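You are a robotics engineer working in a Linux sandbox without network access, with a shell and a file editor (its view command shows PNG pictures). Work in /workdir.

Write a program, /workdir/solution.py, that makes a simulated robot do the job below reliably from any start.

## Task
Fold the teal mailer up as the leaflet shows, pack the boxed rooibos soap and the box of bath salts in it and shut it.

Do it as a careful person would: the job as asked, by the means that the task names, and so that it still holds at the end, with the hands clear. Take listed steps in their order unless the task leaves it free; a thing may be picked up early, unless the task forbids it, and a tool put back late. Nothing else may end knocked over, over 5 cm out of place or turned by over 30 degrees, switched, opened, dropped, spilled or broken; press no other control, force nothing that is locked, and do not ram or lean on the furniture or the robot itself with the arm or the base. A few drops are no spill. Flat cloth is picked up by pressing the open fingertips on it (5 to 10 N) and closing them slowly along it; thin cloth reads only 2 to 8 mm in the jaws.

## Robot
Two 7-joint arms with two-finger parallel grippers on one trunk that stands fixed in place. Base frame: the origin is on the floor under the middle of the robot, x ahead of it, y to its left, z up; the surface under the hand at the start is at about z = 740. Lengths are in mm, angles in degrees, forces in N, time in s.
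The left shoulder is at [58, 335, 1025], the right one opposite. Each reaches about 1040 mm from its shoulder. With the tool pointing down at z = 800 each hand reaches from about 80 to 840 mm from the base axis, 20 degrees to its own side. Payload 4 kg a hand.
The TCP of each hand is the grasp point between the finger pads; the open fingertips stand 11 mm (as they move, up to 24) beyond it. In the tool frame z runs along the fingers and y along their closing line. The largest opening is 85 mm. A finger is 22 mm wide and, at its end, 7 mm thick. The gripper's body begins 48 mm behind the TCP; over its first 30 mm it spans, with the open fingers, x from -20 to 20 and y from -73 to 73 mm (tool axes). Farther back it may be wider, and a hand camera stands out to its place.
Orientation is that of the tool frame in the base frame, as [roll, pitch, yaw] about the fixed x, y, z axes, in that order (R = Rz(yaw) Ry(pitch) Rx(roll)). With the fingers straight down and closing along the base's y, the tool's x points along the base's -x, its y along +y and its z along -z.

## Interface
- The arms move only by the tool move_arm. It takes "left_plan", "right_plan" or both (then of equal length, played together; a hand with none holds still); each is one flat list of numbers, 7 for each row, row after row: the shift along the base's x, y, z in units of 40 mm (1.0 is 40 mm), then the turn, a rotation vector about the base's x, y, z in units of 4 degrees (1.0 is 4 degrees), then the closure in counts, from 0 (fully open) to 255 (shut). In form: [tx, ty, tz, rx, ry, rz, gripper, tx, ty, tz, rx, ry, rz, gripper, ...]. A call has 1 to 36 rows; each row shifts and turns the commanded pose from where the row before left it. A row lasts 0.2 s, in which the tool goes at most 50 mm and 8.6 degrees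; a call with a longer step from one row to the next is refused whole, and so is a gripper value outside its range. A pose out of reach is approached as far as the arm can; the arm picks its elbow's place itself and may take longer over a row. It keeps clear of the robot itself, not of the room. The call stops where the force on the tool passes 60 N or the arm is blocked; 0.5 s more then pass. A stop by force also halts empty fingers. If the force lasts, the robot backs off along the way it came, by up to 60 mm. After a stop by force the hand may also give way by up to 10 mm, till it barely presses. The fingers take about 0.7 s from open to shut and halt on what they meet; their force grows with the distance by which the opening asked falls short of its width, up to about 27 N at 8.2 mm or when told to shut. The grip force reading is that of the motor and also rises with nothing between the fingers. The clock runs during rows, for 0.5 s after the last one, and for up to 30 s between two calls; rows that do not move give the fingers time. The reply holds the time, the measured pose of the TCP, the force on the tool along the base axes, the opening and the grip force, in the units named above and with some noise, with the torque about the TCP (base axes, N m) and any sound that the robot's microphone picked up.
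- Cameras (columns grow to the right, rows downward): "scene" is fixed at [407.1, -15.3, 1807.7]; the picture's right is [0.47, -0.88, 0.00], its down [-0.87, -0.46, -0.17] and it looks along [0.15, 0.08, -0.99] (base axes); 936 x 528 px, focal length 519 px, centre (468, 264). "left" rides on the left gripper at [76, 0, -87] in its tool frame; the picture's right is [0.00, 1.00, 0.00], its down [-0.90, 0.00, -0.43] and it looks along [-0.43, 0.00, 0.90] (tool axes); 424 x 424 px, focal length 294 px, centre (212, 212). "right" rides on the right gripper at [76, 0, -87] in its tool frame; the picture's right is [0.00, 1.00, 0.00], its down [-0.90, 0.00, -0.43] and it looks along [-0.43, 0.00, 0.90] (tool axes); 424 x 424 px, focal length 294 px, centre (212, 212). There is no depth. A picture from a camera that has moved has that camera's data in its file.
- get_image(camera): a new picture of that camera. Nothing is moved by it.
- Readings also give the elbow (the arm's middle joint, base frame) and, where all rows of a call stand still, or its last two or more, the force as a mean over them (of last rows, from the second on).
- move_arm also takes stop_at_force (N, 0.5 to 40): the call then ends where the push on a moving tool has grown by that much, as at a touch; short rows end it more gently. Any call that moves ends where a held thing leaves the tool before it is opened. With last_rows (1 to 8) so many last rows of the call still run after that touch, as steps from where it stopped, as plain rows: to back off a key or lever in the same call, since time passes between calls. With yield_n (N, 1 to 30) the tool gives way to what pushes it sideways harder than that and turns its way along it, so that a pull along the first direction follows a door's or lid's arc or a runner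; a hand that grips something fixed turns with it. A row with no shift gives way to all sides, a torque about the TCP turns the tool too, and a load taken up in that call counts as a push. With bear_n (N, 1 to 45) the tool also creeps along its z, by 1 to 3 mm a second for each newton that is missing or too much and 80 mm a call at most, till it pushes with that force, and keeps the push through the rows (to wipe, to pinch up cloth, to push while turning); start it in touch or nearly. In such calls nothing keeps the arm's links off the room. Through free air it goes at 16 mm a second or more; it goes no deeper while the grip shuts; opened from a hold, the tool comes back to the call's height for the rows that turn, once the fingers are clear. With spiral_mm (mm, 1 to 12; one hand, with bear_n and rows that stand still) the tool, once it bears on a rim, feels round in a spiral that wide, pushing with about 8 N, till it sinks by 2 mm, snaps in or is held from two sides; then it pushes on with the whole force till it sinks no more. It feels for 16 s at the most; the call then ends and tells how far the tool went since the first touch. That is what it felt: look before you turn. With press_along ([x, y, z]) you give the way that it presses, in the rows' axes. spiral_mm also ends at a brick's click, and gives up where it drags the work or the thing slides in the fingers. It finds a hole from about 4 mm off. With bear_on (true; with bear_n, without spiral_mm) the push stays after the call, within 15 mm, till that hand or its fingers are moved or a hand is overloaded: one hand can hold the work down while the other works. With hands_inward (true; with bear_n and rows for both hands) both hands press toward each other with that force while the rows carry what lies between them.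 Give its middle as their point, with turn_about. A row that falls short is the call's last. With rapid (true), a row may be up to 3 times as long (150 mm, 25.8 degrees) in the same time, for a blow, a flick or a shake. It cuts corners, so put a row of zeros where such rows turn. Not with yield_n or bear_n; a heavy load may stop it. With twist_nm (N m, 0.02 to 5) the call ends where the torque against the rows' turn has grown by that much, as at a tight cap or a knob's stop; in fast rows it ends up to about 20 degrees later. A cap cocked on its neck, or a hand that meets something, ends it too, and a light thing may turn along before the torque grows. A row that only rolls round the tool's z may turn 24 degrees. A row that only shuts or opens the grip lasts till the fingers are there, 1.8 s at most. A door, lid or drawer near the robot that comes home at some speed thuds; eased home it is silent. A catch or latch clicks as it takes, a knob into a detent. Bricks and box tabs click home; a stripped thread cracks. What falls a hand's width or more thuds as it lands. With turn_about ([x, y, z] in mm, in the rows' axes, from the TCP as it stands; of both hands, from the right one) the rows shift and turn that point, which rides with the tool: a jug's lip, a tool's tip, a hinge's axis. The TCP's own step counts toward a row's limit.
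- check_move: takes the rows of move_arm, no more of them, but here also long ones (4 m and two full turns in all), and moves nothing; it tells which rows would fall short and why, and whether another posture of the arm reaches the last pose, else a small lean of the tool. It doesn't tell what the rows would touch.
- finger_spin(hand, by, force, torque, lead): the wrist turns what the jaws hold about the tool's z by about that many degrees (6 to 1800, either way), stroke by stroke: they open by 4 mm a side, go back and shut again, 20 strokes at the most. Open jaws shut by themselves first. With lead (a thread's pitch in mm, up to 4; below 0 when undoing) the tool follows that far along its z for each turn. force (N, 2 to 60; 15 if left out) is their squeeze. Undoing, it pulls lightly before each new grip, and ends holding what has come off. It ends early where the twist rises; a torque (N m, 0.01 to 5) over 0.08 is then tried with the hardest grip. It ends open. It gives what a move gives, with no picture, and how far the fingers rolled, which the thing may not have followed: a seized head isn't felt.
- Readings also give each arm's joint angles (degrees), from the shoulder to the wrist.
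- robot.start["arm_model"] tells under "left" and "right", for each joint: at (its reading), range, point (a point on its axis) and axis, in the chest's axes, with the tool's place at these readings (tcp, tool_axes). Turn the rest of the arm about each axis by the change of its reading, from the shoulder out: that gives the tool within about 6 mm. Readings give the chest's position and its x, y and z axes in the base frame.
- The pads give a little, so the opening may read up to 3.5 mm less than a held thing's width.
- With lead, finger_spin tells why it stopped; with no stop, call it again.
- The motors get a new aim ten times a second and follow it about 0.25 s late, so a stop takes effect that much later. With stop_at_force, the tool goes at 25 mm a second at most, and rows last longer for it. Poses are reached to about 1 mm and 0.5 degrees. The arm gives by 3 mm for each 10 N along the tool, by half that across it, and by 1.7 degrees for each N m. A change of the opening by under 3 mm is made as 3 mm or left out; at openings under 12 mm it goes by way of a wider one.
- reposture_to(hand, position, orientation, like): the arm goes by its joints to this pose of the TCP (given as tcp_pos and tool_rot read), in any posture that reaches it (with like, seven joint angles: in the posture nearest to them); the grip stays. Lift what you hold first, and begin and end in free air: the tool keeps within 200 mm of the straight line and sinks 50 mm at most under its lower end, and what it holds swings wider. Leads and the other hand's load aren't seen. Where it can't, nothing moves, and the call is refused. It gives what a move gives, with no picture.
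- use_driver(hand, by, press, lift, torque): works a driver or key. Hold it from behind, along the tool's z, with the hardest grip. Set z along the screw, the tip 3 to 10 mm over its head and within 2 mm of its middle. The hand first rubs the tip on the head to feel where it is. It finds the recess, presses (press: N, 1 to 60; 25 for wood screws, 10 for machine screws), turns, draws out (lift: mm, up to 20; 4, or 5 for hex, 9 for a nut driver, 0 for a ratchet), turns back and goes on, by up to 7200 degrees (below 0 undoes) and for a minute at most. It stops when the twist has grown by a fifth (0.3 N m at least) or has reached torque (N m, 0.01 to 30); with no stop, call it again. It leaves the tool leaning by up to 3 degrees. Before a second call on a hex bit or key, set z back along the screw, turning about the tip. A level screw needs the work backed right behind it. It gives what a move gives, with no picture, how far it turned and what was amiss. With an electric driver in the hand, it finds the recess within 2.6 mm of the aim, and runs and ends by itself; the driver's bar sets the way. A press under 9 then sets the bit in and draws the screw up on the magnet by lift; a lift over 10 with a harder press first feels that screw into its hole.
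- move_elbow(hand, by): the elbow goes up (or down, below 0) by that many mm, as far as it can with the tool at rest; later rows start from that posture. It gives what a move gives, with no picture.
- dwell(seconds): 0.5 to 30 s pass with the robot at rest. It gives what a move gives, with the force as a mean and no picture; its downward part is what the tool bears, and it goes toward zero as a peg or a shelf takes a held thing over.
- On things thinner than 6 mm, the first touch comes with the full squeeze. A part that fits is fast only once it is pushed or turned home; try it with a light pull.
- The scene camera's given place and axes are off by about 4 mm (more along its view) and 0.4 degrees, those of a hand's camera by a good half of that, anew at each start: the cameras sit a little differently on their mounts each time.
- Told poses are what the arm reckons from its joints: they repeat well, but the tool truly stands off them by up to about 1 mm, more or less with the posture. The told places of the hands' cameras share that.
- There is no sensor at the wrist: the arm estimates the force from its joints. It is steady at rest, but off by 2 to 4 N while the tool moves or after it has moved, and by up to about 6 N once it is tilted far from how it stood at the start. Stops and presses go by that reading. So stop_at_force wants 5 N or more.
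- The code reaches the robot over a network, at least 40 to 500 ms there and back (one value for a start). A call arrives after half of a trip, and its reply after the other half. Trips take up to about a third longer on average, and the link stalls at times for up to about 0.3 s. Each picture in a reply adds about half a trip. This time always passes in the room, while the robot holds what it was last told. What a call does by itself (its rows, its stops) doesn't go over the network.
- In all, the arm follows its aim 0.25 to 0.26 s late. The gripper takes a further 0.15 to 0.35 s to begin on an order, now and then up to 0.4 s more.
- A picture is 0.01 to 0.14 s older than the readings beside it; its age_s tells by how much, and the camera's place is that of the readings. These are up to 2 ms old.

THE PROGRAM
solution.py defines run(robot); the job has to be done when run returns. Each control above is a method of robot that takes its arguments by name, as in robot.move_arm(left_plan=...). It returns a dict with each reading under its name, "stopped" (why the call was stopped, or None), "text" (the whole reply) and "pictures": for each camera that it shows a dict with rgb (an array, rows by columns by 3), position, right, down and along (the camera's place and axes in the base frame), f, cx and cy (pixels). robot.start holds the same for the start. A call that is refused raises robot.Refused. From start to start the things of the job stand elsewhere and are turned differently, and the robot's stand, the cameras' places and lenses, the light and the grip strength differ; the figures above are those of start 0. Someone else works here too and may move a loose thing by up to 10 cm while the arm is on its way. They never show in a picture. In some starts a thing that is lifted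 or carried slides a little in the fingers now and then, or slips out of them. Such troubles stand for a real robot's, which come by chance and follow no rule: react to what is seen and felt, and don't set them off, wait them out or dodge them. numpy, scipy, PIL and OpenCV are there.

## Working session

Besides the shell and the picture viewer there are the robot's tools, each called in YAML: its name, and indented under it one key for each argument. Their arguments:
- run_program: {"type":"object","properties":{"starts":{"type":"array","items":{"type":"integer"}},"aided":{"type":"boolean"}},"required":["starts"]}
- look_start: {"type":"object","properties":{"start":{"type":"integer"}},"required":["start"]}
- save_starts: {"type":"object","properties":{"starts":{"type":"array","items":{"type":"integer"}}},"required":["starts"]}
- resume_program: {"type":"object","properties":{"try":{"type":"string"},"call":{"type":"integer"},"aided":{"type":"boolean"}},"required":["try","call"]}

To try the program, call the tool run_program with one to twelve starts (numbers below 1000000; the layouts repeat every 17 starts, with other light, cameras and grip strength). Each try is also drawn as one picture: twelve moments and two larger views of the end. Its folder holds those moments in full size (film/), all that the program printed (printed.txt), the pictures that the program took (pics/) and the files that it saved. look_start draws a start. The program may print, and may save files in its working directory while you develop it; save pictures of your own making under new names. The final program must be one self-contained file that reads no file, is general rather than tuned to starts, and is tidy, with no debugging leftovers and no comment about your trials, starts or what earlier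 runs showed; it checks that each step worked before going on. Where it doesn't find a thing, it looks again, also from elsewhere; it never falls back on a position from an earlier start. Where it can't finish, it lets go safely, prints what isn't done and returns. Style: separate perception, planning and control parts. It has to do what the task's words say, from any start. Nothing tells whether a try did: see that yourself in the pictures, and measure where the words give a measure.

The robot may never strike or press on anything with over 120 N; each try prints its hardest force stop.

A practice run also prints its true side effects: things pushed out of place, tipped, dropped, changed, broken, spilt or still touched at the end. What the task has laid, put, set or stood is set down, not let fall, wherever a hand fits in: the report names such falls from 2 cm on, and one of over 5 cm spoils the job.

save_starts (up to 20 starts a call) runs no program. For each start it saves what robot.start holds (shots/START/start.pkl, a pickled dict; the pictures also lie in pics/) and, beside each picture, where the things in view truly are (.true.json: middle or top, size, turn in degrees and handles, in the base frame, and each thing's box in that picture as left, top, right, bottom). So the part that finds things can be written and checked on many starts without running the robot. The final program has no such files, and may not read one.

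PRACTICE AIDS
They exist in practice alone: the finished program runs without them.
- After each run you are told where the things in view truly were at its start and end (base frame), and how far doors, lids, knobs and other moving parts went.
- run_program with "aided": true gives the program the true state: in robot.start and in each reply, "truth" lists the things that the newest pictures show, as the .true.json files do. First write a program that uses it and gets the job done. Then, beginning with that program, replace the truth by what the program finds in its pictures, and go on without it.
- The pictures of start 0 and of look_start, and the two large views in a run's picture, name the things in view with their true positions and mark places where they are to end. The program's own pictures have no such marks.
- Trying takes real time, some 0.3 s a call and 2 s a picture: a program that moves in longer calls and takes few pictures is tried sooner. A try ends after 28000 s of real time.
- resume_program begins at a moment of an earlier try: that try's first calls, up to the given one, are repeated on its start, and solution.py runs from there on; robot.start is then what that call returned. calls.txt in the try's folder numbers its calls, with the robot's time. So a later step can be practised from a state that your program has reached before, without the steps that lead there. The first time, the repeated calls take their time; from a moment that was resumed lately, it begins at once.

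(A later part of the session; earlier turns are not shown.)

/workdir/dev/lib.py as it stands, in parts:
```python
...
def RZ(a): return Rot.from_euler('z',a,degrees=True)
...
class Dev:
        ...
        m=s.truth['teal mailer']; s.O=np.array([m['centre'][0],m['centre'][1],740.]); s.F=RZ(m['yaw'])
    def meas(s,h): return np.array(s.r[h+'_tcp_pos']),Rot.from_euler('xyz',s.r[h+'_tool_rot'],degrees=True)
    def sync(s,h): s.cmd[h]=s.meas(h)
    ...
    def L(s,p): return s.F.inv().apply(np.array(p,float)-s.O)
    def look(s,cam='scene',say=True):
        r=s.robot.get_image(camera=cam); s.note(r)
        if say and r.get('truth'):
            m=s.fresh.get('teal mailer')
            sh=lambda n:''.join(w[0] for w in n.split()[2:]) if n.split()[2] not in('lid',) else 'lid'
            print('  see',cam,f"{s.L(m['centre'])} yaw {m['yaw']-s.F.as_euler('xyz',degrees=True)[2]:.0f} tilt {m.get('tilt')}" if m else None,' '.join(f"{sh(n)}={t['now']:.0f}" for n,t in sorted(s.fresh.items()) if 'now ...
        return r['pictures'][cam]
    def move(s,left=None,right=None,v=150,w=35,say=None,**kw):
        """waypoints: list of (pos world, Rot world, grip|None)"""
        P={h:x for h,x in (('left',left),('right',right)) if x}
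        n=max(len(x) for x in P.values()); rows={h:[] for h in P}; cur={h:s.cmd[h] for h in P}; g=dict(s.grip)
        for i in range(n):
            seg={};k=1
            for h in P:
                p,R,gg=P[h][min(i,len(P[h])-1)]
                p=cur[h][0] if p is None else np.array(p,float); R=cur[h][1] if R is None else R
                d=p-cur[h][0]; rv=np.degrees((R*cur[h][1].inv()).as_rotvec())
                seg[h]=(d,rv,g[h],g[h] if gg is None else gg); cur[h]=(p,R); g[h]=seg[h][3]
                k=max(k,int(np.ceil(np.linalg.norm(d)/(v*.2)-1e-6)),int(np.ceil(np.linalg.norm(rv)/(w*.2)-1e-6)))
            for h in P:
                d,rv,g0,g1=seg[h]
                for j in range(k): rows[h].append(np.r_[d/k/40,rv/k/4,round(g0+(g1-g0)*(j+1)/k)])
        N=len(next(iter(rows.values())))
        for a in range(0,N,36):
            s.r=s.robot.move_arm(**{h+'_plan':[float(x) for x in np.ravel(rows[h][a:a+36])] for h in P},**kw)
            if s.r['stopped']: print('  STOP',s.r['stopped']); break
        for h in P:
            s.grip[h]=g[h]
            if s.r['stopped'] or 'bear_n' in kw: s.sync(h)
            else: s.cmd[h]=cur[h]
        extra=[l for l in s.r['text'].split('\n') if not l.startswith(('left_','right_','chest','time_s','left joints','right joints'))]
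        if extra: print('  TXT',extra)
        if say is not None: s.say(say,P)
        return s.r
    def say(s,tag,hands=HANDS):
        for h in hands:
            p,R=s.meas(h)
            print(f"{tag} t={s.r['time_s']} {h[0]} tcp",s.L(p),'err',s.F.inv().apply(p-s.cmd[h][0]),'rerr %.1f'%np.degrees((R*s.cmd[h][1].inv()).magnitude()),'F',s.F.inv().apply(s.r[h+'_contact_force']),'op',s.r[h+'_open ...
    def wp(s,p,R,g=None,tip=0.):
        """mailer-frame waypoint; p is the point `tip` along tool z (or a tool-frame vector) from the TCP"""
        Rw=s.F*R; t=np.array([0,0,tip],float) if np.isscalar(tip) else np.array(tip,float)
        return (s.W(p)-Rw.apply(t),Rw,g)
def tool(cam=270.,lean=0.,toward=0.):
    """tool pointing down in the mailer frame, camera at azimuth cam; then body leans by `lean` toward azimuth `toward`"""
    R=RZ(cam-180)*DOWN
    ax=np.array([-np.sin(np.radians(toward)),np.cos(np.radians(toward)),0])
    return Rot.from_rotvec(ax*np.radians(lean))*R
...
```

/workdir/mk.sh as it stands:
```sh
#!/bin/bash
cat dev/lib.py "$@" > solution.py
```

run_program:
  starts: [0]
  aided: true

```text
start 0: the program ran to its end; ended at 30 s after 15 calls; force stops 0; side effects: gift mailer is still touched; picture: runs/004_start0/film.png
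truly, at the start (base frame, mm): teal mailer middle [577.0, 259.0, 741.0], turned -113.0 degrees; boxed rooibos soap middle [573.0, -173.0, 757.0], turned -58.0 degrees; teal mailer inside top [581.0, 257.0, 743.0], turned -113.0 degrees; box of bath salts middle [652.0, -125.0, 757.0], turned -58.0 degrees; teal mailer front wall middle [494.0, 295.0, 741.0], turned to 0.0 degrees (shut 90.0, open 0.0); toiletries board middle [612.0, -149.0, 744.0], turned -58.0 degrees; teal mailer left front ear middle [544.0, 405.0, 741.0], turned to -0.0 degrees (shut 90.0, open 0.0); teal mailer right front ear middle [447.0, 183.0, 741.0], turned to -0.0 degrees (shut 90.0, open 0.0); teal mailer left outer wall middle [629.0, 378.0, 741.0], turned to -0.0 degrees (shut 90.0, open 0.0); teal mailer right outer wall middle [525.0, 139.0, 741.0], turned to -0.0 degrees (shut 90.0, open 0.0); teal mailer back wall middle [660.0, 222.0, 741.0], turned to -0.0 degrees (shut 90.0, open 0.0); teal mailer left wall top middle [643.0, 410.0, 741.0], turned to 0.0 degrees (shut 90.0, open 0.0); teal mailer right wall top middle [512.0, 107.0, 741.0], turned to 0.0 degrees (shut 90.0, open 0.0); teal mailer left back ear middle [707.0, 334.0, 741.0], turned to 0.0 degrees (shut 90.0, open 0.0); teal mailer right back ear middle [611.0, 112.0, 741.0], turned to 0.0 degrees (shut 90.0, open 0.0); teal mailer left inner wall middle [657.0, 441.0, 741.0], turned to 0.0 degrees (shut 90.0, open 0.0)
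truly, at the end (base frame, mm): teal mailer middle [578.0, 259.0, 741.0], turned -114.0 degrees; boxed rooibos soap middle [573.0, -173.0, 757.0], turned -58.0 degrees; teal mailer inside top [581.0, 257.0, 743.0], turned -114.0 degrees; box of bath salts middle [652.0, -125.0, 757.0], turned -58.0 degrees; teal mailer front wall middle [495.0, 295.0, 742.0], turned to 0.0 degrees (shut 90.0, open 0.0); teal mailer left outer wall middle [629.0, 378.0, 742.0], turned to 0.0 degrees (shut 90.0, open 0.0); teal mailer right front ear middle [447.0, 183.0, 742.0], turned to -0.0 degrees (shut 90.0, open 0.0); teal mailer left back ear middle [708.0, 334.0, 742.0], turned to 0.0 degrees (shut 90.0, open 0.0); teal mailer back wall middle [661.0, 222.0, 741.0], turned to 0.0 degrees (shut 90.0, open 0.0); teal mailer left wall top middle [643.0, 410.0, 742.0], turned to -0.0 degrees (shut 90.0, open 0.0); teal mailer left front ear middle [544.0, 405.0, 742.0], turned to 0.0 degrees (shut 90.0, open 0.0); teal mailer left inner wall middle [657.0, 441.0, 742.0], turned to -0.0 degrees (shut 90.0, open 0.0); teal mailer right outer wall middle [526.0, 139.0, 741.0], turned to -0.0 degrees (shut 90.0, open 0.0); teal mailer left lid wing middle [787.0, 288.0, 741.0], turned to 0.0 degrees (shut 90.0, open 0.0); teal mailer lid middle [742.0, 187.0, 741.0], turned to -0.0 degrees (shut 90.0, open 0.0); teal mailer right wall top middle [512.0, 107.0, 741.0], turned to -0.0 degrees (shut 90.0, open 0.0)
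truly, parts that move: teal mailer front wall turns from 90 (shut) to 0 (open) degrees: 0 at the start, 0 to 0 on the way, 0 at the end; teal mailer left front ear turns from 90 (shut) to 0 (open) degrees: -0 at the start, -0 to -0 on the way, 0 at the end; teal mailer right front ear turns from 90 (shut) to 0 (open) degrees: -0 at the start, -0 to -0 on the way, -0 at the end; teal mailer left outer wall turns from 90 (shut) to 0 (open) degrees: -0 at the start, -0 to -0 on the way, 0 at the end; teal mailer right outer wall turns from 90 (shut) to 0 (open) degrees: -0 at the start, -0 to -0 on the way, -0 at the end; teal mailer back wall turns from 90 (shut) to 0 (open) degrees: -0 at the start, -0 to -0 on the way, 0 at the end; teal mailer left wall top turns from 90 (shut) to 0 (open) degrees: 0 at the start, 0 to 0 on the way, -0 at the end; teal mailer right wall top turns from 90 (shut) to 0 (open) degrees: 0 at the start, 0 to 0 on the way, -0 at the end
rep left [-8.7, 66.6, -11.1, 36.1, -6.7, 102.6, -64.9] None 11.7
rep right [54.6, 66.9, -17.5, 27.8, 16.1, 86.4, 94.4] None 15.3
a t=17.2 l tcp [-59.9  25.9  41.1] err [ 0.5 -0.1  0.3] rerr 0.3 F [ 1.2 -2.2  0.3] op 0.0 19.5
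a t=17.2 r tcp [  55.2 -139.2   35.5] err [ 0.2  0.8 -0.5] rerr 0.2 F [-0.1  0.6  0.4] op 0.0 20.1
  STOP stopped in row 7 (left hand): the force on the tool changed by as much as was asked; the commanded pose now lies on the row's line, as far along as the tool got
  TXT ["stopped in row 7 (left hand): the force on the tool changed by as much as was asked; the commanded pose now lies on the row's line, as far along as the tool got"]
lt t=19.3 l tcp [-60.4  26.3  28.7] err [0. 0. 0.] rerr 0.0 F [ 0.4 -2.5  2. ] op 0.0 20.1
dw t=20.9 l tcp [-60.4  26.3  28.7] err [0. 0. 0.] rerr 0.0 F [ 0.6 -2.4  2. ] op 0.0 19.6
dw t=20.9 r tcp [  55.2 -139.5   35.8] err [ 0.2  0.5 -0.2] rerr 0.2 F [0.7 0.9 0.5] op 0.0 19.7
  STOP stopped in row 9 (right hand): the force on the tool changed by as much as was asked; the commanded pose now lies on the row's line, as far along as the tool got
  TXT ["stopped in row 9 (right hand): the force on the tool changed by as much as was asked; the commanded pose now lies on the row's line, as far along as the tool got"]
rt t=23.5 r tcp [  55.2 -139.3   24.1] err [0. 0. 0.] rerr 0.0 F [ 1.1 -0.4  0.6] op 0.0 19.9
dw t=25.1 l tcp [-60.4  26.3  29. ] err [0.  0.  0.3] rerr 0.1 F [ 0.5 -2.2  0.7] op 0.0 19.8
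dw t=25.1 r tcp [  55.  -139.4   24.1] err [-0.2 -0.1  0. ] rerr 0.1 F [ 0.7 -0.4  0. ] op 0.0 20.4
up t=26.0 r tcp [  55.  -139.4   24.1] err [-0.2 -0.1 -0.3] rerr 0.1 F [ 0.7 -0.6  0. ] op 0.0 19.5
up t=26.8 r tcp [  55.  -139.4   24.1] err [-0.2 -0.1 -0.6] rerr 0.1 F [ 0.6 -0.5  0. ] op 0.0 20.0
up t=27.7 r tcp [  55.1 -139.2   25. ] err [-0.1  0.1  0. ] rerr 0.1 F [ 0.1 -1.  -0.5] op 0.0 20.0
up t=28.5 r tcp [  55.1 -139.2   24.9] err [-0.1  0.1 -0.4] rerr 0.1 F [ 0.1 -1.  -0.5] op 0.0 19.6
up t=29.4 r tcp [  55.1 -139.2   24.9] err [-0.1  0.1 -0.7] rerr 0.1 F [ 0.1 -1.  -0.5] op 0.0 20.1
  see right [-0.4  0.9  1. ] yaw -1 tilt 0 bw=0 fw=0 lbe=0 lfe=0 liw=-0 llw=0 low=0 lwt=-0 lid=-0 rfe=-0 row=-0 rwt=-0
  see left [-0.4  0.9  1. ] yaw -1 tilt 0 bw=0 fw=0 lbe=0 lfe=0 liw=-0 llw=0 low=0 lwt=-0 lid=-0 rfe=-0 row=-0 rwt=-0
  see scene [-0.4  0.9  1. ] yaw -1 tilt 0 bw=0 fw=0 lbe=0 lfe=0 liw=-0 llw=0 low=0 lwt=-0 lid=-0 rfe=-0 row=-0 rwt=-0
```

```bash
cd /workdir; cat runs/004_start0/calls.txt | tr '\n' ';'; python3 - <<'E'
s=open('dev/lib.py').read()
s=s.replace("if extra: print('  TXT',extra)","extra=[l for l in extra if not l.startswith('stopped in')]\n        if extra: print('  TXT',extra)")
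s=s.replace("print('  STOP',s.r['stopped'])","print('  STOP',s.r['stopped'][:75])")
s=s.replace("    def meas(s,h)","    def setframe(s,x,y,yaw): s.O=np.array([x,y,740.]); s.F=RZ(yaw)\n    def meas(s,h)")
open('dev/lib.py','w').write(s)
E
cat > dev/e3.py <<'E'
def run(robot):
    d=Dev(robot,{'left':255,'right':255}); d.setframe(577.5,259,-113.5)
    RR=tool(270,0,0)
    d.move(left=[(None,None,None)]*6,bear_n=12,bear_on=True,press_along=[0,0,-1],say='bear')
    d.move(right=[d.wp((55,-139,0.3),RR,255,24)],v=10,say='r')
    d.move(right=[d.wp((55,-128,0.3),RR,255,24)],v=10,stop_at_force=5,say='edge')
    y0=d.L(d.cmd['right'][0])[1]; d.look('right')
    def pt(a,bias):
        r=62.5-bias; a=np.radians(a)
        return d.wp((55,y0+62.5-r*np.cos(a),0.3+r*np.sin(a)),RR,255,24)
    d.move(right=[pt(0,1.2)],v=10,say='pre'); d.say('L',['left'])
    for a0,a1 in((0,10),(10,25),(25,45)):
        d.move(right=[pt(a,1.5) for a in np.linspace(a0,a1,6)[1:]],v=20,say='arc%d'%a1); d.look('right')
    d.say('L',['left'])
    d.move(right=[d.wp((55,-150,50),RR,255,24)],v=40,say='off'); d.look('right')
    d.look('left')
E
./mk.sh dev/e3.py
```

```text
1 11.7 s reposture_to;2 15.3 s reposture_to;3 17.2 s move_arm;4 19.3 s move_arm;5 20.9 s dwell;6 23.5 s move_arm;7 25.1 s dwell;8 26.0 s move_arm;9 26.8 s move_arm;10 27.7 s move_arm;11 28.5 s move_arm;12 29.4 s move_arm;13 29.5 s get_image;14 29.7 s get_image;15 29.9 s get_image;
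```

resume_program:
  try: "004_start0"
  call: 12
  aided: true

```text
start 0: the program ran to its end; ended at 44 s after 14 calls; force stops 0; side effects: gift mailer is still touched; picture: runs/005_start0/film.png
truly, at the start (base frame, mm): teal mailer middle [577.0, 259.0, 741.0], turned -113.0 degrees; boxed rooibos soap middle [573.0, -173.0, 757.0], turned -58.0 degrees; teal mailer inside top [581.0, 257.0, 743.0], turned -113.0 degrees; box of bath salts middle [652.0, -125.0, 757.0], turned -58.0 degrees; teal mailer front wall middle [494.0, 295.0, 741.0], turned to 0.0 degrees (shut 90.0, open 0.0); toiletries board middle [612.0, -149.0, 744.0], turned -58.0 degrees; teal mailer left front ear middle [544.0, 405.0, 741.0], turned to -0.0 degrees (shut 90.0, open 0.0); teal mailer right front ear middle [447.0, 183.0, 741.0], turned to -0.0 degrees (shut 90.0, open 0.0); teal mailer left outer wall middle [629.0, 378.0, 741.0], turned to -0.0 degrees (shut 90.0, open 0.0); teal mailer right outer wall middle [525.0, 139.0, 741.0], turned to -0.0 degrees (shut 90.0, open 0.0); teal mailer back wall middle [660.0, 222.0, 741.0], turned to -0.0 degrees (shut 90.0, open 0.0); teal mailer left wall top middle [643.0, 410.0, 741.0], turned to 0.0 degrees (shut 90.0, open 0.0); teal mailer right wall top middle [512.0, 107.0, 741.0], turned to 0.0 degrees (shut 90.0, open 0.0); teal mailer left back ear middle [707.0, 334.0, 741.0], turned to 0.0 degrees (shut 90.0, open 0.0); teal mailer right back ear middle [611.0, 112.0, 741.0], turned to 0.0 degrees (shut 90.0, open 0.0); teal mailer left inner wall middle [657.0, 441.0, 741.0], turned to 0.0 degrees (shut 90.0, open 0.0)
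truly, at the end (base frame, mm): teal mailer middle [581.0, 257.0, 741.0], turned -112.0 degrees; boxed rooibos soap middle [573.0, -173.0, 757.0], turned -58.0 degrees; teal mailer inside top [585.0, 255.0, 743.0], turned -112.0 degrees; box of bath salts middle [652.0, -125.0, 757.0], turned -58.0 degrees; teal mailer left outer wall middle [630.0, 378.0, 741.0], turned to 0.0 degrees (shut 90.0, open 0.0); teal mailer left back ear middle [709.0, 336.0, 742.0], turned to 0.0 degrees (shut 90.0, open 0.0); teal mailer back wall middle [665.0, 223.0, 741.0], turned to 0.0 degrees (shut 90.0, open 0.0); teal mailer front wall middle [497.0, 291.0, 742.0], turned to 0.8 degrees (shut 90.0, open 0.0); teal mailer left wall top middle [643.0, 410.0, 742.0], turned to -0.0 degrees (shut 90.0, open 0.0); teal mailer right front ear middle [453.0, 178.0, 742.0], turned to 0.0 degrees (shut 90.0, open 0.0); teal mailer left front ear middle [544.0, 403.0, 742.0], turned to 0.0 degrees (shut 90.0, open 0.0); teal mailer left inner wall middle [655.0, 442.0, 742.0], turned to -0.0 degrees (shut 90.0, open 0.0); teal mailer left lid wing middle [789.0, 292.0, 741.0], turned to 0.0 degrees (shut 90.0, open 0.0); teal mailer lid middle [747.0, 190.0, 742.0], turned to -0.0 degrees (shut 90.0, open 0.0); teal mailer right outer wall middle [532.0, 136.0, 741.0], turned to 0.0 degrees (shut 90.0, open 0.0); teal mailer right back ear middle [618.0, 111.0, 742.0], turned to 0.0 degrees (shut 90.0, open 0.0)
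truly, parts that move: teal mailer front wall turns from 90 (shut) to 0 (open) degrees: 0 at the start, 0 to 0.8 on the way, 0.8 at the end; teal mailer left front ear turns from 90 (shut) to 0 (open) degrees: -0 at the start, -0 to -0 on the way, 0 at the end; teal mailer right front ear turns from 90 (shut) to 0 (open) degrees: -0 at the start, -0 to -0 on the way, 0 at the end; teal mailer left outer wall turns from 90 (shut) to 0 (open) degrees: -0 at the start, -0 to -0 on the way, 0 at the end; teal mailer right outer wall turns from 90 (shut) to 0 (open) degrees: -0 at the start, -0 to -0 on the way, 0 at the end; teal mailer back wall turns from 90 (shut) to 0 (open) degrees: -0 at the start, -0 to -0 on the way, 0 at the end; teal mailer left wall top turns from 90 (shut) to 0 (open) degrees: 0 at the start, 0 to 0 on the way, -0 at the end; teal mailer right wall top turns from 90 (shut) to 0 (open) degrees: 0 at the start, 0 to 0 on the way, -0 at the end
bear t=31.2 l tcp [-60.4  25.6  28.1] err [0. 0. 0.] rerr 0.0 F [ 1.9 -5.8 12.2] op 0.0 19.3
r t=32.1 r tcp [  55.2 -139.9   25.1] err [ 0.2 -0.9  0.8] rerr 0.2 F [ 1.4 -1.8 -0.6] op 0.0 19.7
edge t=34.0 r tcp [  55.4 -129.8   25.1] err [ 0.4 -1.8  0.8] rerr 0.2 F [ 0.9 -4.5  0.5] op 0.0 16.7
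  see right [-0.1  2.7  1. ] yaw 0 tilt 0 bw=0 fw=0 lbe=0 lfe=0 liw=-0 llw=0 low=0 lwt=-0 lid=0 rfe=0 row=0 rwt=-0
pre t=35.0 r tcp [  55.  -128.3   25.1] err [ 0.  -1.5  0.8] rerr 0.2 F [ 0.7 -4.7  0.4] op 0.0 19.9
L t=35.0 l tcp [-61.1  27.3  28.4] err [-0.6  1.7  0.3] rerr 0.4 F [ 1.1 -2.3 11.1] op 0.0 19.5
arc10 t=36.6 r tcp [  54.7 -125.7   35.5] err [-0.3 -0.2  0.6] rerr 0.2 F [ 0.9 -0.7 -1. ] op 0.0 20.2
  see right [0.4 4.  1. ] yaw 1 tilt 0 bw=0 fw=1 lbe=0 lfe=0 liw=-0 llw=0 low=0 lwt=-0 lid=-0 rfe=0 row=0 rwt=-0
arc25 t=38.5 r tcp [  54.8 -121.    50.5] err [-0.2 -0.2  0.4] rerr 0.2 F [ 0.1 -0.2  0.3] op 0.0 19.7
  see right [0.4 4.  1. ] yaw 1 tilt 0 bw=0 fw=1 lbe=0 lfe=0 liw=-0 llw=0 low=0 lwt=-0 lid=-0 rfe=0 row=0 rwt=-0
arc45 t=41.4 r tcp [  54.9 -108.9   67.7] err [-0.1 -0.2  0.3] rerr 0.2 F [-0.2 -0.4  1.4] op 0.0 20.0
  see right [0.4 4.  1. ] yaw 1 tilt 0 bw=0 fw=1 lbe=0 lfe=0 liw=-0 llw=0 low=0 lwt=-0 lid=-0 rfe=0 row=0 rwt=-0
L t=41.4 l tcp [-60.8  27.5  28. ] err [-0.4  1.9 -0.1] rerr 0.4 F [ 0.7 -2.5 12.2] op 0.0 20.4
off t=43.5 r tcp [  54.6 -150.2   75. ] err [-0.4 -0.2  1. ] rerr 0.3 F [-0.3  0.9 -1.6] op 0.0 20.1
  see right [0.4 4.  1. ] yaw 1 tilt 0 bw=0 fw=1 lbe=0 lfe=0 liw=-0 llw=0 low=0 lwt=-0 lid=-0 rbe=0 rfe=0 row=0
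  see left [0.4 4.  1. ] yaw 1 tilt 0 bw=0 fw=1 lbe=0 lfe=0 liw=-0 llw=0 low=0 lwt=-0 lid=-0 rbe=0 rfe=0 row=0
```

```bash
cd /workdir; cat > dev/e3.py <<'E'
def run(robot):
    d=Dev(robot,{'left':255,'right':255}); d.setframe(577.5,259,-113.5)
    RR=tool(270,0,0); RL=tool(180,30,160); X=30
    d.move(left=[d.wp((-50,20,20),RL,255,24),d.wp((X,30,20),RL,255,24),d.wp((X,30,10),RL,255,24)],v=60,say='l')
    d.move(left=[(None,None,None)]*6,bear_n=25,bear_on=True,press_along=[0,0,-1],say='bear')
    Y=list(map(float,d.F.apply([0,1,0])))
    for f in (8,14):
        d.move(right=[d.wp((X,-142,8),RR,255,24),d.wp((X,-139,-0.7),RR,255,24)],v=20,say='r')
        d.move(right=[(None,None,None)]*5,bear_n=f,press_along=Y,say='edge')
        d.look('right')
        for dz,v in ((3,3),(7,5),(10,8),(15,10)):
            d.move(right=[(d.cmd['right'][0]+[0,0,dz],None,None)],v=v,bear_n=f,press_along=Y,stop_at_force=30,say='up')
            d.look('right')
            if d.truth['teal mailer front wall']['now']<1.5: break
        d.say('L',['left'])
        d.move(right=[d.wp((X,-150,50),RR,255,24)],v=40,say='off'); d.look('right')
        if d.truth['teal mailer front wall']['now']>3: break
E
./mk.sh dev/e3.py
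```

```text
(no output)
```

resume_program:
  try: "004_start0"
  call: 12
  aided: true

```text
start 0: the program ran to its end; ended at 52 s after 16 calls; force stops 0; side effects: gift mailer is still touched; picture: runs/006_start0/film.png
truly, at the start (base frame, mm): teal mailer middle [577.0, 259.0, 741.0], turned -113.0 degrees; boxed rooibos soap middle [573.0, -173.0, 757.0], turned -58.0 degrees; teal mailer inside top [581.0, 257.0, 743.0], turned -113.0 degrees; box of bath salts middle [652.0, -125.0, 757.0], turned -58.0 degrees; teal mailer front wall middle [494.0, 295.0, 741.0], turned to 0.0 degrees (shut 90.0, open 0.0); toiletries board middle [612.0, -149.0, 744.0], turned -58.0 degrees; teal mailer left front ear middle [544.0, 405.0, 741.0], turned to -0.0 degrees (shut 90.0, open 0.0); teal mailer right front ear middle [447.0, 183.0, 741.0], turned to -0.0 degrees (shut 90.0, open 0.0); teal mailer left outer wall middle [629.0, 378.0, 741.0], turned to -0.0 degrees (shut 90.0, open 0.0); teal mailer right outer wall middle [525.0, 139.0, 741.0], turned to -0.0 degrees (shut 90.0, open 0.0); teal mailer back wall middle [660.0, 222.0, 741.0], turned to -0.0 degrees (shut 90.0, open 0.0); teal mailer left wall top middle [643.0, 410.0, 741.0], turned to 0.0 degrees (shut 90.0, open 0.0); teal mailer right wall top middle [512.0, 107.0, 741.0], turned to 0.0 degrees (shut 90.0, open 0.0); teal mailer left back ear middle [707.0, 334.0, 741.0], turned to 0.0 degrees (shut 90.0, open 0.0); teal mailer right back ear middle [611.0, 112.0, 741.0], turned to 0.0 degrees (shut 90.0, open 0.0); teal mailer left inner wall middle [657.0, 441.0, 741.0], turned to 0.0 degrees (shut 90.0, open 0.0)
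truly, at the end (base frame, mm): teal mailer middle [584.0, 256.0, 741.0], turned -113.0 degrees; boxed rooibos soap middle [573.0, -173.0, 757.0], turned -58.0 degrees; teal mailer inside top [587.0, 255.0, 743.0], turned -113.0 degrees; box of bath salts middle [652.0, -125.0, 757.0], turned -58.0 degrees; teal mailer back wall middle [667.0, 221.0, 742.0], turned to 0.1 degrees (shut 90.0, open 0.0); teal mailer front wall middle [500.0, 291.0, 742.0], turned to 0.8 degrees (shut 90.0, open 0.0); teal mailer right back ear middle [619.0, 110.0, 742.0], turned to 0.1 degrees (shut 90.0, open 0.0); teal mailer right outer wall middle [533.0, 136.0, 742.0], turned to 0.3 degrees (shut 90.0, open 0.0); teal mailer right front ear middle [454.0, 179.0, 742.0], turned to 0.0 degrees (shut 90.0, open 0.0); teal mailer lid middle [749.0, 187.0, 742.0], turned to 0.1 degrees (shut 90.0, open 0.0); teal mailer right wall top middle [520.0, 104.0, 742.0], turned to -0.0 degrees (shut 90.0, open 0.0); teal mailer left back ear middle [713.0, 333.0, 742.0], turned to 0.0 degrees (shut 90.0, open 0.0); teal mailer left outer wall middle [634.0, 376.0, 742.0], turned to 0.2 degrees (shut 90.0, open 0.0); teal mailer right lid wing middle [707.0, 85.0, 742.0], turned to 0.0 degrees (shut 90.0, open 0.0); teal mailer left front ear middle [548.0, 403.0, 742.0], turned to 0.0 degrees (shut 90.0, open 0.0); teal mailer right inner wall middle [506.0, 73.0, 742.0], turned to -0.0 degrees (shut 90.0, open 0.0)
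truly, parts that move: teal mailer front wall turns from 90 (shut) to 0 (open) degrees: 0 at the start, 0 to 1 on the way, 0.8 at the end; teal mailer left front ear turns from 90 (shut) to 0 (open) degrees: -0 at the start, -0 to -0 on the way, 0 at the end; teal mailer right front ear turns from 90 (shut) to 0 (open) degrees: -0 at the start, -0 to -0 on the way, 0 at the end; teal mailer left outer wall turns from 90 (shut) to 0 (open) degrees: -0 at the start, -0 to 0.2 on the way, 0.2 at the end; teal mailer right outer wall turns from 90 (shut) to 0 (open) degrees: -0 at the start, -0 to 0.4 on the way, 0.3 at the end; teal mailer back wall turns from 90 (shut) to 0 (open) degrees: -0 at the start, -0 to 0.1 on the way, 0.1 at the end; teal mailer left wall top turns from 90 (shut) to 0 (open) degrees: 0 at the start, 0 to 0 on the way, -0 at the end; teal mailer right wall top turns from 90 (shut) to 0 (open) degrees: 0 at the start, 0 to 0 on the way, -0 at the end
l t=31.8 l tcp [19.7 34.6 30.6] err [ 1.   0.5 -0.2] rerr 0.2 F [-0.8 -0.9  1.7] op 0.0 19.9
bear t=33.7 l tcp [18.8 35.2 28.2] err [0. 0. 0.] rerr 0.0 F [-1.1 -8.1 26. ] op 0.0 17.2
r t=36.4 r tcp [  30.6 -140.2   23.8] err [ 0.6 -1.2  0.5] rerr 0.2 F [-0.5 -0.6  0.4] op 0.0 19.5
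edge t=38.0 r tcp [  29.8 -130.3   24.1] err [0. 0. 0.] rerr 0.0 F [ 0.2 -4.7  0.4] op 0.0 16.6
  see right [-0.1  2.7  1. ] yaw 0 tilt 0 bw=0 fw=-0 lbe=0 lfe=0 low=0 lid=-0 rbe=0 rfe=0 riw=-0 rlw=0 row=0 rwt=-0
up t=39.8 r tcp [  30.5 -128.9   25.1] err [0. 0. 0.] rerr 0.0 F [-0.1 -6.8  0.1] op 0.0 16.9
  see right [0.4 4.  1. ] yaw 0 tilt 0 bw=0 fw=1 lbe=0 lfe=0 low=0 lid=-0 rbe=0 rfe=0 riw=-0 rlw=0 row=0 rwt=-0
L t=39.8 l tcp [18.5 38.4 28.1] err [-0.3  3.1 -0.1] rerr 0.5 F [-0.6 -3.5 24.8] op 0.0 17.3
off t=42.1 r tcp [  29.6 -143.    75.4] err [-0.4  7.   1.4] rerr 0.6 F [ 0.2 -0.4 -0.6] op 0.0 20.0
  see right [0.4 4.  1. ] yaw 0 tilt 0 bw=0 fw=0 lbe=0 lfe=0 low=0 lid=-0 rbe=0 rfe=0 riw=-0 rlw=0 row=0 rwt=-0
r t=45.8 r tcp [  29.9 -132.    24.8] err [-0.1  7.   1.5] rerr 0.6 F [ 0.9 -0.7 -0.3] op 0.0 19.8
edge t=47.4 r tcp [  29.3 -126.4   25.4] err [0. 0. 0.] rerr 0.0 F [  1.  -12.8   1.3] op 0.0 17.1
  see right [-0.4  5.8  1. ] yaw 0 tilt 0 bw=0 fw=0 lbe=0 lfe=0 low=0 lid=-0 rbe=0 rfe=0 riw=-0 rlw=0 row=0 rwt=-0
up t=49.3 r tcp [  29.  -125.7   27.6] err [0. 0. 0.] rerr 0.0 F [  0.4 -12.2   0.5] op 0.0 17.1
  see right [0.2 7.2 1. ] yaw 0 tilt 0 bw=0 fw=1 lbe=0 lfe=0 low=0 lid=0 rbe=0 rfe=0 riw=-0 rlw=0 row=0 rwt=-0
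L t=49.3 l tcp [18.1 40.9 28.2] err [-0.7  5.7  0. ] rerr 1.1 F [-0.8  1.6 23.9] op 0.0 17.2
off t=51.5 r tcp [  30.  -137.7   74.8] err [-0.  12.3  0.8] rerr 1.2 F [-0.1 -0.1  1.5] op 0.0 19.8
  see right [0.2 7.2 1. ] yaw 0 tilt 0 bw=0 fw=1 lbe=0 lfe=0 low=0 lid=0 rbe=0 rfe=0 riw=-0 rlw=0 row=0 rwt=-0
```

```bash
cd /workdir; cat > dev/e3.py <<'E'
def run(robot):
    d=Dev(robot,{'left':255,'right':255}); d.setframe(577.5,259,-113.5)
    RR=tool(270,0,0); RL=tool(180,30,160); X=30
    d.move(left=[d.wp((-50,20,20),RL,255,24),d.wp((X,30,20),RL,255,24),d.wp((X,30,10),RL,255,24)],v=60,say='l')
    d.move(left=[(None,None,None)]*6,bear_n=25,bear_on=True,press_along=[0,0,-1],say='bear')
    Y=d.F.apply([0,1,0])
    for b in (6,12):
        d.move(right=[d.wp((X,-142,8),RR,255,24)],v=20); d.sync('right')
        d.move(right=[d.wp((X,-139,-1.2),RR,255,24)],v=20,say='r')
        d.move(right=[d.wp((X,-132.5+b,-1.2),RR,255,24)],v=10,say='pre'); d.say('L',['left'])
        d.look('right')
        def pt(a):
            a=np.radians(a); r=62.5
            return d.wp((X,-132.5+b+r-r*np.cos(a),-1.2+r*np.sin(a)),RR,255,24)
        for a0,a1 in((0,3),(3,6),(6,12),(12,25),(25,45)):
            d.move(right=[pt(a) for a in np.linspace(a0,a1,5)[1:]],v=20,say='arc%d'%a1); d.look('right')
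            if a1>3 and d.truth['teal mailer front wall']['now']<1.5: break
        d.say('L',['left'])
        d.move(right=[d.wp((X,-150,50),RR,255,24)],v=40,say='off'); d.look('right')
        if d.truth['teal mailer front wall']['now']>3: break
E
./mk.sh dev/e3.py
```

```text
(no output)
```

resume_program:
  try: "004_start0"
  call: 12
  aided: true

```text
start 0: the program ran to its end; ended at 66 s after 30 calls; force stops 0; side effects: gift mailer is still touched; picture: runs/007_start0/film.png
truly, at the start (base frame, mm): teal mailer middle [577.0, 259.0, 741.0], turned -113.0 degrees; boxed rooibos soap middle [573.0, -173.0, 757.0], turned -58.0 degrees; teal mailer inside top [581.0, 257.0, 743.0], turned -113.0 degrees; box of bath salts middle [652.0, -125.0, 757.0], turned -58.0 degrees; teal mailer front wall middle [494.0, 295.0, 741.0], turned to 0.0 degrees (shut 90.0, open 0.0); toiletries board middle [612.0, -149.0, 744.0], turned -58.0 degrees; teal mailer left front ear middle [544.0, 405.0, 741.0], turned to -0.0 degrees (shut 90.0, open 0.0); teal mailer right front ear middle [447.0, 183.0, 741.0], turned to -0.0 degrees (shut 90.0, open 0.0); teal mailer left outer wall middle [629.0, 378.0, 741.0], turned to -0.0 degrees (shut 90.0, open 0.0); teal mailer right outer wall middle [525.0, 139.0, 741.0], turned to -0.0 degrees (shut 90.0, open 0.0); teal mailer back wall middle [660.0, 222.0, 741.0], turned to -0.0 degrees (shut 90.0, open 0.0); teal mailer left wall top middle [643.0, 410.0, 741.0], turned to 0.0 degrees (shut 90.0, open 0.0); teal mailer right wall top middle [512.0, 107.0, 741.0], turned to 0.0 degrees (shut 90.0, open 0.0); teal mailer left back ear middle [707.0, 334.0, 741.0], turned to 0.0 degrees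 (shut 90.0, open 0.0); teal mailer right back ear middle [611.0, 112.0, 741.0], turned to 0.0 degrees (shut 90.0, open 0.0); teal mailer left inner wall middle [657.0, 441.0, 741.0], turned to 0.0 degrees (shut 90.0, open 0.0)
truly, at the end (base frame, mm): teal mailer middle [583.0, 257.0, 741.0], turned -113.0 degrees; boxed rooibos soap middle [573.0, -173.0, 757.0], turned -58.0 degrees; teal mailer inside top [587.0, 255.0, 743.0], turned -113.0 degrees; box of bath salts middle [652.0, -125.0, 757.0], turned -58.0 degrees; teal mailer back wall middle [666.0, 221.0, 742.0], turned to 0.1 degrees (shut 90.0, open 0.0); teal mailer front wall middle [501.0, 291.0, 751.0], turned to 17.4 degrees (shut 90.0, open 0.0); teal mailer right back ear middle [617.0, 110.0, 742.0], turned to 0.1 degrees (shut 90.0, open 0.0); teal mailer right outer wall middle [532.0, 137.0, 742.0], turned to 0.3 degrees (shut 90.0, open 0.0); teal mailer right front ear middle [455.0, 180.0, 751.0], turned to 0.0 degrees (shut 90.0, open 0.0); teal mailer lid middle [748.0, 186.0, 742.0], turned to -0.1 degrees (shut 90.0, open 0.0); teal mailer right wall top middle [518.0, 105.0, 742.0], turned to -0.0 degrees (shut 90.0, open 0.0); teal mailer left back ear middle [712.0, 333.0, 742.0], turned to 0.0 degrees (shut 90.0, open 0.0); teal mailer left outer wall middle [634.0, 376.0, 742.0], turned to 0.1 degrees (shut 90.0, open 0.0); teal mailer right lid wing middle [705.0, 84.0, 742.0], turned to 0.0 degrees (shut 90.0, open 0.0); teal mailer left front ear middle [550.0, 402.0, 751.0], turned to 0.0 degrees (shut 90.0, open 0.0); teal mailer right inner wall middle [505.0, 73.0, 742.0], turned to -0.0 degrees (shut 90.0, open 0.0)
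truly, parts that move: teal mailer front wall turns from 90 (shut) to 0 (open) degrees: 0 at the start, 0 to 43.7 on the way, 17.4 at the end; teal mailer left front ear turns from 90 (shut) to 0 (open) degrees: -0 at the start, -0 to -0 on the way, 0 at the end; teal mailer right front ear turns from 90 (shut) to 0 (open) degrees: -0 at the start, -0 to -0 on the way, 0 at the end; teal mailer left outer wall turns from 90 (shut) to 0 (open) degrees: -0 at the start, -0 to 0.1 on the way, 0.1 at the end; teal mailer right outer wall turns from 90 (shut) to 0 (open) degrees: -0 at the start, -0 to 0.3 on the way, 0.3 at the end; teal mailer back wall turns from 90 (shut) to 0 (open) degrees: -0 at the start, -0 to 0.1 on the way, 0.1 at the end; teal mailer left wall top turns from 90 (shut) to 0 (open) degrees: 0 at the start, 0 to 0 on the way, -0 at the end; teal mailer right wall top turns from 90 (shut) to 0 (open) degrees: 0 at the start, 0 to 0 on the way, -0 at the end
err [-1.  -3.8 -1.5] rerr 0.6 F [ 0.8 -4.1 -1.9] op 0.0 16.8
  see right [-0.1  2.7  1. ] yaw 0 tilt 0 bw=0 fw=4 lbe=0 lfe=0 low=0 lid=-0 rbe=0 rfe=0 riw=-0 rlw=0 row=0 rwt=-0
arc12 t=44.4 r tcp [  29.2 -124.7   35.3] err [-0.8  0.4 -0.5] rerr 0.4 F [ 0.3 -0.3 -0.3] op 0.0 19.9
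  see right [-0.1  2.7  1. ] yaw 0 tilt 0 bw=0 fw=0 lbe=0 lfe=0 low=0 lid=-0 rbe=0 rfe=0 riw=-0 rlw=0 row=0 rwt=-0
L t=44.4 l tcp [18.4 37.9 28.3] err [-0.4  2.7  0.1] rerr 0.4 F [ 0.7 -3.7 24. ] op 0.0 16.7
off t=46.5 r tcp [  29.1 -150.2   74.1] err [-0.9 -0.2  0.1] rerr 0.2 F [ 0.5  1.  -1.3] op 0.0 19.9
  see right [-0.1  2.7  1. ] yaw 0 tilt 0 bw=0 fw=0 lbe=0 lfe=0 low=0 lid=-0 rbe=0 rfe=0 riw=-0 rlw=0 row=0 rwt=-0
r t=51.8 r tcp [  29.3 -138.2   23.8] err [-0.7  0.8  1. ] rerr 0.3 F [ 0.3 -1.9  1.2] op 0.0 19.3
pre t=54.4 r tcp [  28.7 -129.2   23.7] err [-1.3 -8.7  0.9] rerr 0.9 F [  0.5 -11.6   3.3] op 0.0 16.8
L t=54.4 l tcp [18.4 38.3 28.2] err [-0.5  3.1  0. ] rerr 0.6 F [ 0.6 -2.2 22.6] op 0.0 16.6
  see right [-0.5  3.6  1. ] yaw 0 tilt 0 bw=0 fw=0 lbe=0 lfe=0 low=0 lid=0 rbe=0 rfe=0 riw=-0 rlw=0 row=0 rwt=-0
arc3 t=56.1 r tcp [  29.  -127.8   24.3] err [-1.  -7.4 -1.8] rerr 0.8 F [ 0.8 -9.6 -1.1] op 0.0 17.4
  see right [0.  4.9 1. ] yaw 0 tilt 0 bw=0 fw=1 lbe=0 lfe=0 low=0 lid=0 rbe=0 rfe=0 riw=-0 rlw=0 row=0 rwt=-0
arc6 t=57.7 r tcp [  29.2 -127.4   26.5] err [-0.8 -7.3 -2.8] rerr 1.0 F [ 1.3 -9.1 -0.4] op 0.0 16.7
  see right [0.  4.9 1. ] yaw 0 tilt 0 bw=0 fw=3 lbe=0 lfe=0 low=0 lid=0 rbe=0 rfe=0 riw=-0 rlw=0 row=0 rwt=-0
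arc12 t=59.4 r tcp [  29.2 -126.9   32.2] err [-0.8 -7.7 -3.6] rerr 1.0 F [ 1.1 -9.2 -1.2] op 0.0 17.6
  see right [0.  4.9 1. ] yaw 0 tilt 0 bw=0 fw=8 lbe=0 lfe=0 low=0 lid=0 rbe=0 rfe=0 riw=-0 rlw=0 row=0 rwt=-0
arc25 t=61.0 r tcp [  29.7 -123.1   45.8] err [-0.3 -8.4 -3.4] rerr 1.0 F [  1.4 -10.6  -2.4] op 0.0 17.3
  see right [0.  4.9 1. ] yaw 0 tilt 0 bw=0 fw=21 lbe=0 lfe=0 low=0 lid=0 rbe=0 rfe=0 riw=-0 rlw=0 row=0 rwt=-0
arc45 t=63.4 r tcp [  29.1 -110.1   67.3] err [-0.9 -7.9  0.3] rerr 0.9 F [ 0.2 -9.2  3.6] op 0.0 16.7
  see right [-0.4  5.8  1. ] yaw 0 tilt 0 bw=0 fw=44 lbe=0 lfe=0 low=0 lid=-0 rbe=0 rfe=0 riw=-0 rlw=0 row=0 rwt=-0
L t=63.4 l tcp [18.3 40.4 28.2] err [-0.5  5.1  0. ] rerr 1.1 F [-0.4  0.9 24.6] op 0.0 16.9
off t=65.7 r tcp [  28.6 -149.4   74.5] err [-1.4  0.6  0.5] rerr 0.2 F [ 1.4 -0.   1.3] op 0.0 19.7
  see right [-0.4  5.8  1. ] yaw 0 tilt 0 bw=0 fw=17 lbe=0 lfe=0 low=0 lid=-0 rbe=0 rfe=0 riw=-0 rlw=0 row=0 rwt=-0
```

```bash
cd /workdir; tail -3 runs/007_start0/calls.txt; python3 - <<'E'
s=open('dev/lib.py').read()
s=s.replace("def look(s,cam='scene',say=True):","def look(s,cam='scene',say=True,only=None):")
s=s.replace("if 'now' in t))","if 'now' in t and abs(t['now'])>1.5))")
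open('dev/lib.py','w').write(s)
E
cat > dev/e4.py <<'E'
def run(robot):
    d=Dev(robot,{'left':255,'right':255}); d.setframe(583,256.7,-113.3)
    RR=tool(270,0,0); RL=tool(180,35,160); X=45
    d.move(left=[d.wp((25,30,20),RL,255,24)],v=60); d.sync('left')
    d.move(left=[d.wp((-50,35,20),RL,255,24),d.wp((-50,35,10),RL,255,24)],v=60)
    d.move(left=[(None,None,None)]*6,bear_n=25,bear_on=True,press_along=[0,0,-1],say='bear')
    def pt(a):
        t=np.radians(a)
        if a<=90: y,z=-59-62.5*np.cos(t)-1.5*np.sin(t),min(50,62.5*np.sin(t)-10)
        else: y,z=-59-50*np.cos(t)-1.5*np.sin(t),1.5+50*np.sin(t)-1.5*np.cos(t)
        return d.wp((X,y-11,max(z,3)),RR,255,24)
    now=17
    for top in (70,90,105,120,135,150):
        d.move(right=[pt(now-3)[:1]+(None,None)] and [(pt(now-3)[0]+d.F.apply([0,-6,0]),None,None)],v=60)
        d.move(right=[pt(a) for a in np.arange(now-3,top,5)]+[pt(top)],v=40,say='top%d'%top); d.look('right')
        d.move(right=[pt(a) for a in np.arange(top,top-45,-5)]+[(pt(top-45)[0]+d.F.apply([0,-10,0]),None,None)],v=40); d.look('right')
        now=d.truth['teal mailer front wall']['now']
        if top in(90,120):
            robot.dwell(seconds=30); d.look('right')
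    for k in range(3):
        robot.dwell(seconds=30); d.look('right')
E
./mk.sh dev/e4.py
```

```text
40 63.6 s get_image
41 65.7 s move_arm
42 65.8 s get_image
```

resume_program:
  try: "007_start0"
  call: 42
  aided: true

```text
start 0: the program ran to its end; ended at 275 s after 43 calls; force stops 0; side effects: gift mailer is still touched; gift mailer front is still touched; picture: runs/008_start0/film.png
truly, at the start (base frame, mm): teal mailer middle [577.0, 259.0, 741.0], turned -113.0 degrees; boxed rooibos soap middle [573.0, -173.0, 757.0], turned -58.0 degrees; teal mailer inside top [581.0, 257.0, 743.0], turned -113.0 degrees; box of bath salts middle [652.0, -125.0, 757.0], turned -58.0 degrees; teal mailer front wall middle [494.0, 295.0, 741.0], turned to 0.0 degrees (shut 90.0, open 0.0); toiletries board middle [612.0, -149.0, 744.0], turned -58.0 degrees; teal mailer left front ear middle [544.0, 405.0, 741.0], turned to -0.0 degrees (shut 90.0, open 0.0); teal mailer right front ear middle [447.0, 183.0, 741.0], turned to -0.0 degrees (shut 90.0, open 0.0); teal mailer left outer wall middle [629.0, 378.0, 741.0], turned to -0.0 degrees (shut 90.0, open 0.0); teal mailer right outer wall middle [525.0, 139.0, 741.0], turned to -0.0 degrees (shut 90.0, open 0.0); teal mailer back wall middle [660.0, 222.0, 741.0], turned to -0.0 degrees (shut 90.0, open 0.0); teal mailer left wall top middle [643.0, 410.0, 741.0], turned to 0.0 degrees (shut 90.0, open 0.0); teal mailer right wall top middle [512.0, 107.0, 741.0], turned to 0.0 degrees (shut 90.0, open 0.0); teal mailer left back ear middle [707.0, 334.0, 741.0], turned to 0.0 degrees (shut 90.0, open 0.0); teal mailer right back ear middle [611.0, 112.0, 741.0], turned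 to 0.0 degrees (shut 90.0, open 0.0); teal mailer left inner wall middle [657.0, 441.0, 741.0], turned to 0.0 degrees (shut 90.0, open 0.0)
truly, at the end (base frame, mm): teal mailer middle [588.0, 268.0, 741.0], turned -113.0 degrees; boxed rooibos soap middle [573.0, -173.0, 757.0], turned -58.0 degrees; teal mailer inside top [592.0, 266.0, 743.0], turned -113.0 degrees; box of bath salts middle [652.0, -125.0, 757.0], turned -58.0 degrees; teal mailer front wall middle [536.0, 290.0, 773.0], turned to 93.5 degrees (shut 90.0, open 0.0); teal mailer back wall middle [672.0, 232.0, 741.0], turned to 0.0 degrees (shut 90.0, open 0.0); teal mailer right front ear middle [487.0, 179.0, 772.0], turned to -3.0 degrees (shut 90.0, open 0.0); teal mailer left back ear middle [718.0, 344.0, 742.0], turned to 0.1 degrees (shut 90.0, open 0.0); teal mailer left outer wall middle [639.0, 387.0, 742.0], turned to 0.0 degrees (shut 90.0, open 0.0); teal mailer left front ear middle [582.0, 402.0, 772.0], turned to -3.0 degrees (shut 90.0, open 0.0); teal mailer left wall top middle [653.0, 419.0, 742.0], turned to -0.0 degrees (shut 90.0, open 0.0); teal mailer right outer wall middle [537.0, 148.0, 742.0], turned to 0.0 degrees (shut 90.0, open 0.0); teal mailer right wall top middle [524.0, 116.0, 742.0], turned to -0.0 degrees (shut 90.0, open 0.0); teal mailer lid middle [753.0, 197.0, 742.0], turned to -0.0 degrees (shut 90.0, open 0.0); teal mailer left lid wing middle [797.0, 298.0, 741.0], turned to 0.0 degrees (shut 90.0, open 0.0); teal mailer left inner wall middle [666.0, 451.0, 742.0], turned to -0.0 degrees (shut 90.0, open 0.0)
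truly, parts that move: teal mailer front wall turns from 90 (shut) to 0 (open) degrees: 0 at the start, 0 to 142.5 on the way, 93.5 at the end; teal mailer left front ear turns from 90 (shut) to 0 (open) degrees: -0 at the start, -15.7 to -0 on the way, -3 at the end; teal mailer right front ear turns from 90 (shut) to 0 (open) degrees: -0 at the start, -15.7 to -0 on the way, -3 at the end; teal mailer left outer wall turns from 90 (shut) to 0 (open) degrees: -0 at the start, -0 to 0.1 on the way, 0 at the end; teal mailer right outer wall turns from 90 (shut) to 0 (open) degrees: -0 at the start, -0 to 0.4 on the way, 0 at the end; teal mailer back wall turns from 90 (shut) to 0 (open) degrees: -0 at the start, -0 to 0.1 on the way, 0 at the end; teal mailer left wall top turns from 90 (shut) to 0 (open) degrees: 0 at the start, 0 to 0 on the way, -0 at the end; teal mailer right wall top turns from 90 (shut) to 0 (open) degrees: 0 at the start, 0 to 0 on the way, -0 at the end
bear t=71.2 l tcp [-63.6  37.7  27.7] err [0. 0. 0.] rerr 0.0 F [ 3.3 -9.8 25.6] op 0.0 17.1
top70 t=76.1 r tcp [ 45.2 -96.3  72.8] err [ 0.2 -3.5  0.1] rerr 0.2 F [ 3.1 -3.   0.3] op 0.0 17.4
  see right [-12.   -0.8   1. ] yaw 0 tilt 0 fw=67
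  see right [-12.   -0.8   1. ] yaw 0 tilt 0 fw=32
top90 t=83.6 r tcp [ 44.8 -72.9  75.2] err [-0.2 -1.4  1.2] rerr 0.2 F [-0.4 -4.3  2.2] op 0.0 17.3
  see right [-12.   -0.8   1. ] yaw 0 tilt 0 fw=89
  see right [-12.   -0.8   1. ] yaw 0 tilt 0 fw=44
  see right [-12.   -0.8   1. ] yaw 0 tilt 0 fw=44
top105 t=122.2 r tcp [ 45.6 -60.6  73.9] err [ 0.6 -2.1 -0.3] rerr 0.3 F [ 0.6 -4.2  0.2] op 0.0 16.9
  see right [-12.4   0.1   1. ] yaw 0 tilt 0 fw=102
  see right [-12.4   0.1   1. ] yaw 0 tilt 0 fw=52
top120 t=130.2 r tcp [ 45.5 -48.3  69.3] err [ 0.5 -2.  -0.3] rerr 0.2 F [ 0.9 -3.6  0.8] op 0.0 16.6
  see right [-12.4   0.1   1. ] yaw 0 tilt 0 fw=118
  see right [-12.4   0.1   1. ] yaw 0 tilt 0 fw=65
  see right [-12.4   0.1   1. ] yaw 0 tilt 0 fw=65
top135 t=170.0 r tcp [ 45.5 -35.9  63.6] err [ 0.5 -0.2  1.7] rerr 0.5 F [-1.6 -1.3  2.3] op 0.0 17.3
  see right [-12.4   0.1   1. ] yaw 0 tilt 0 fw=133
  see right [-12.4   0.1   1. ] yaw 0 tilt 0 fw=81
top150 t=178.4 r tcp [ 45.7 -30.3  57.2] err [ 0.7 -2.8  5.4] rerr 0.7 F [ 1.4 -4.4 10.2] op 0.0 16.4
  see right [-12.4   0.1   1. ] yaw 0 tilt 0 fw=142 lfe=-16 rfe=-16
  see right [-12.4   0.1   1. ] yaw 0 tilt 0 fw=93 lfe=-3 rfe=-3
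  see right [-12.4   0.1   1. ] yaw 0 tilt 0 fw=94 lfe=-3 rfe=-3
  see right [-12.4   0.1   1. ] yaw 0 tilt 0 fw=94 lfe=-3 rfe=-3
  see right [-12.4   0.1   1. ] yaw 0 tilt 0 fw=94 lfe=-3 rfe=-3
```

```bash
cd /workdir; grep -n dwell runs/008_start0/calls.txt | tr '\n' ';'; cat > dev/e4.py <<'E'
def run(robot):
    d=Dev(robot,{'left':255,'right':255}); d.setframe(583,256.7,-113.3)
    RR=tool(270,0,0); RL=tool(180,35,160); X=45
    d.move(left=[d.wp((28,30,35),RL,255,24)],v=60); d.sync('left')
    d.move(left=[d.wp((-50,35,35),RL,255,24),d.wp((-50,35,10),RL,255,24)],v=60)
    d.move(left=[(None,None,None)]*6,bear_n=25,bear_on=True,press_along=[0,0,-1],say='bear')
    def pt(a):
        t=np.radians(a)
        if a<=90: y,z=-59-62.5*np.cos(t)-1.5*np.sin(t),min(50,62.5*np.sin(t)-10)
        else: y,z=-59-50*np.cos(t)-1.5*np.sin(t),1.5+50*np.sin(t)-1.5*np.cos(t)
        return d.wp((X,y-11,max(z,3)),RR,255,24)
    now=17
    for top,hold in ((120,0),(120,0),(120,30),(132,0),(140,0),(150,0),(160,0),(175,0)):
        d.move(right=[(pt(now-3)[0]+d.F.apply([0,-6,0]),None,None)],v=60)
        d.move(right=[pt(a) for a in np.arange(now-3,top,10)]+[pt(top)],v=60,say='top%d'%top)
        if hold: robot.dwell(seconds=hold)
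        d.look('right')
        d.move(right=[pt(a) for a in np.arange(top,45,-10)]+[(pt(45)[0]+d.F.apply([0,-10,0]),None,None)],v=60); d.look('right')
        now=d.truth['teal mailer front wall']['now']
E
./mk.sh dev/e4.py
```

```text
5:5 20.9 s dwell;7:7 25.1 s dwell;56:56 117.5 s dwell;68:68 164.8 s dwell;80:80 212.7 s dwell;82:82 243.5 s dwell;84:84 274.4 s dwell;
```

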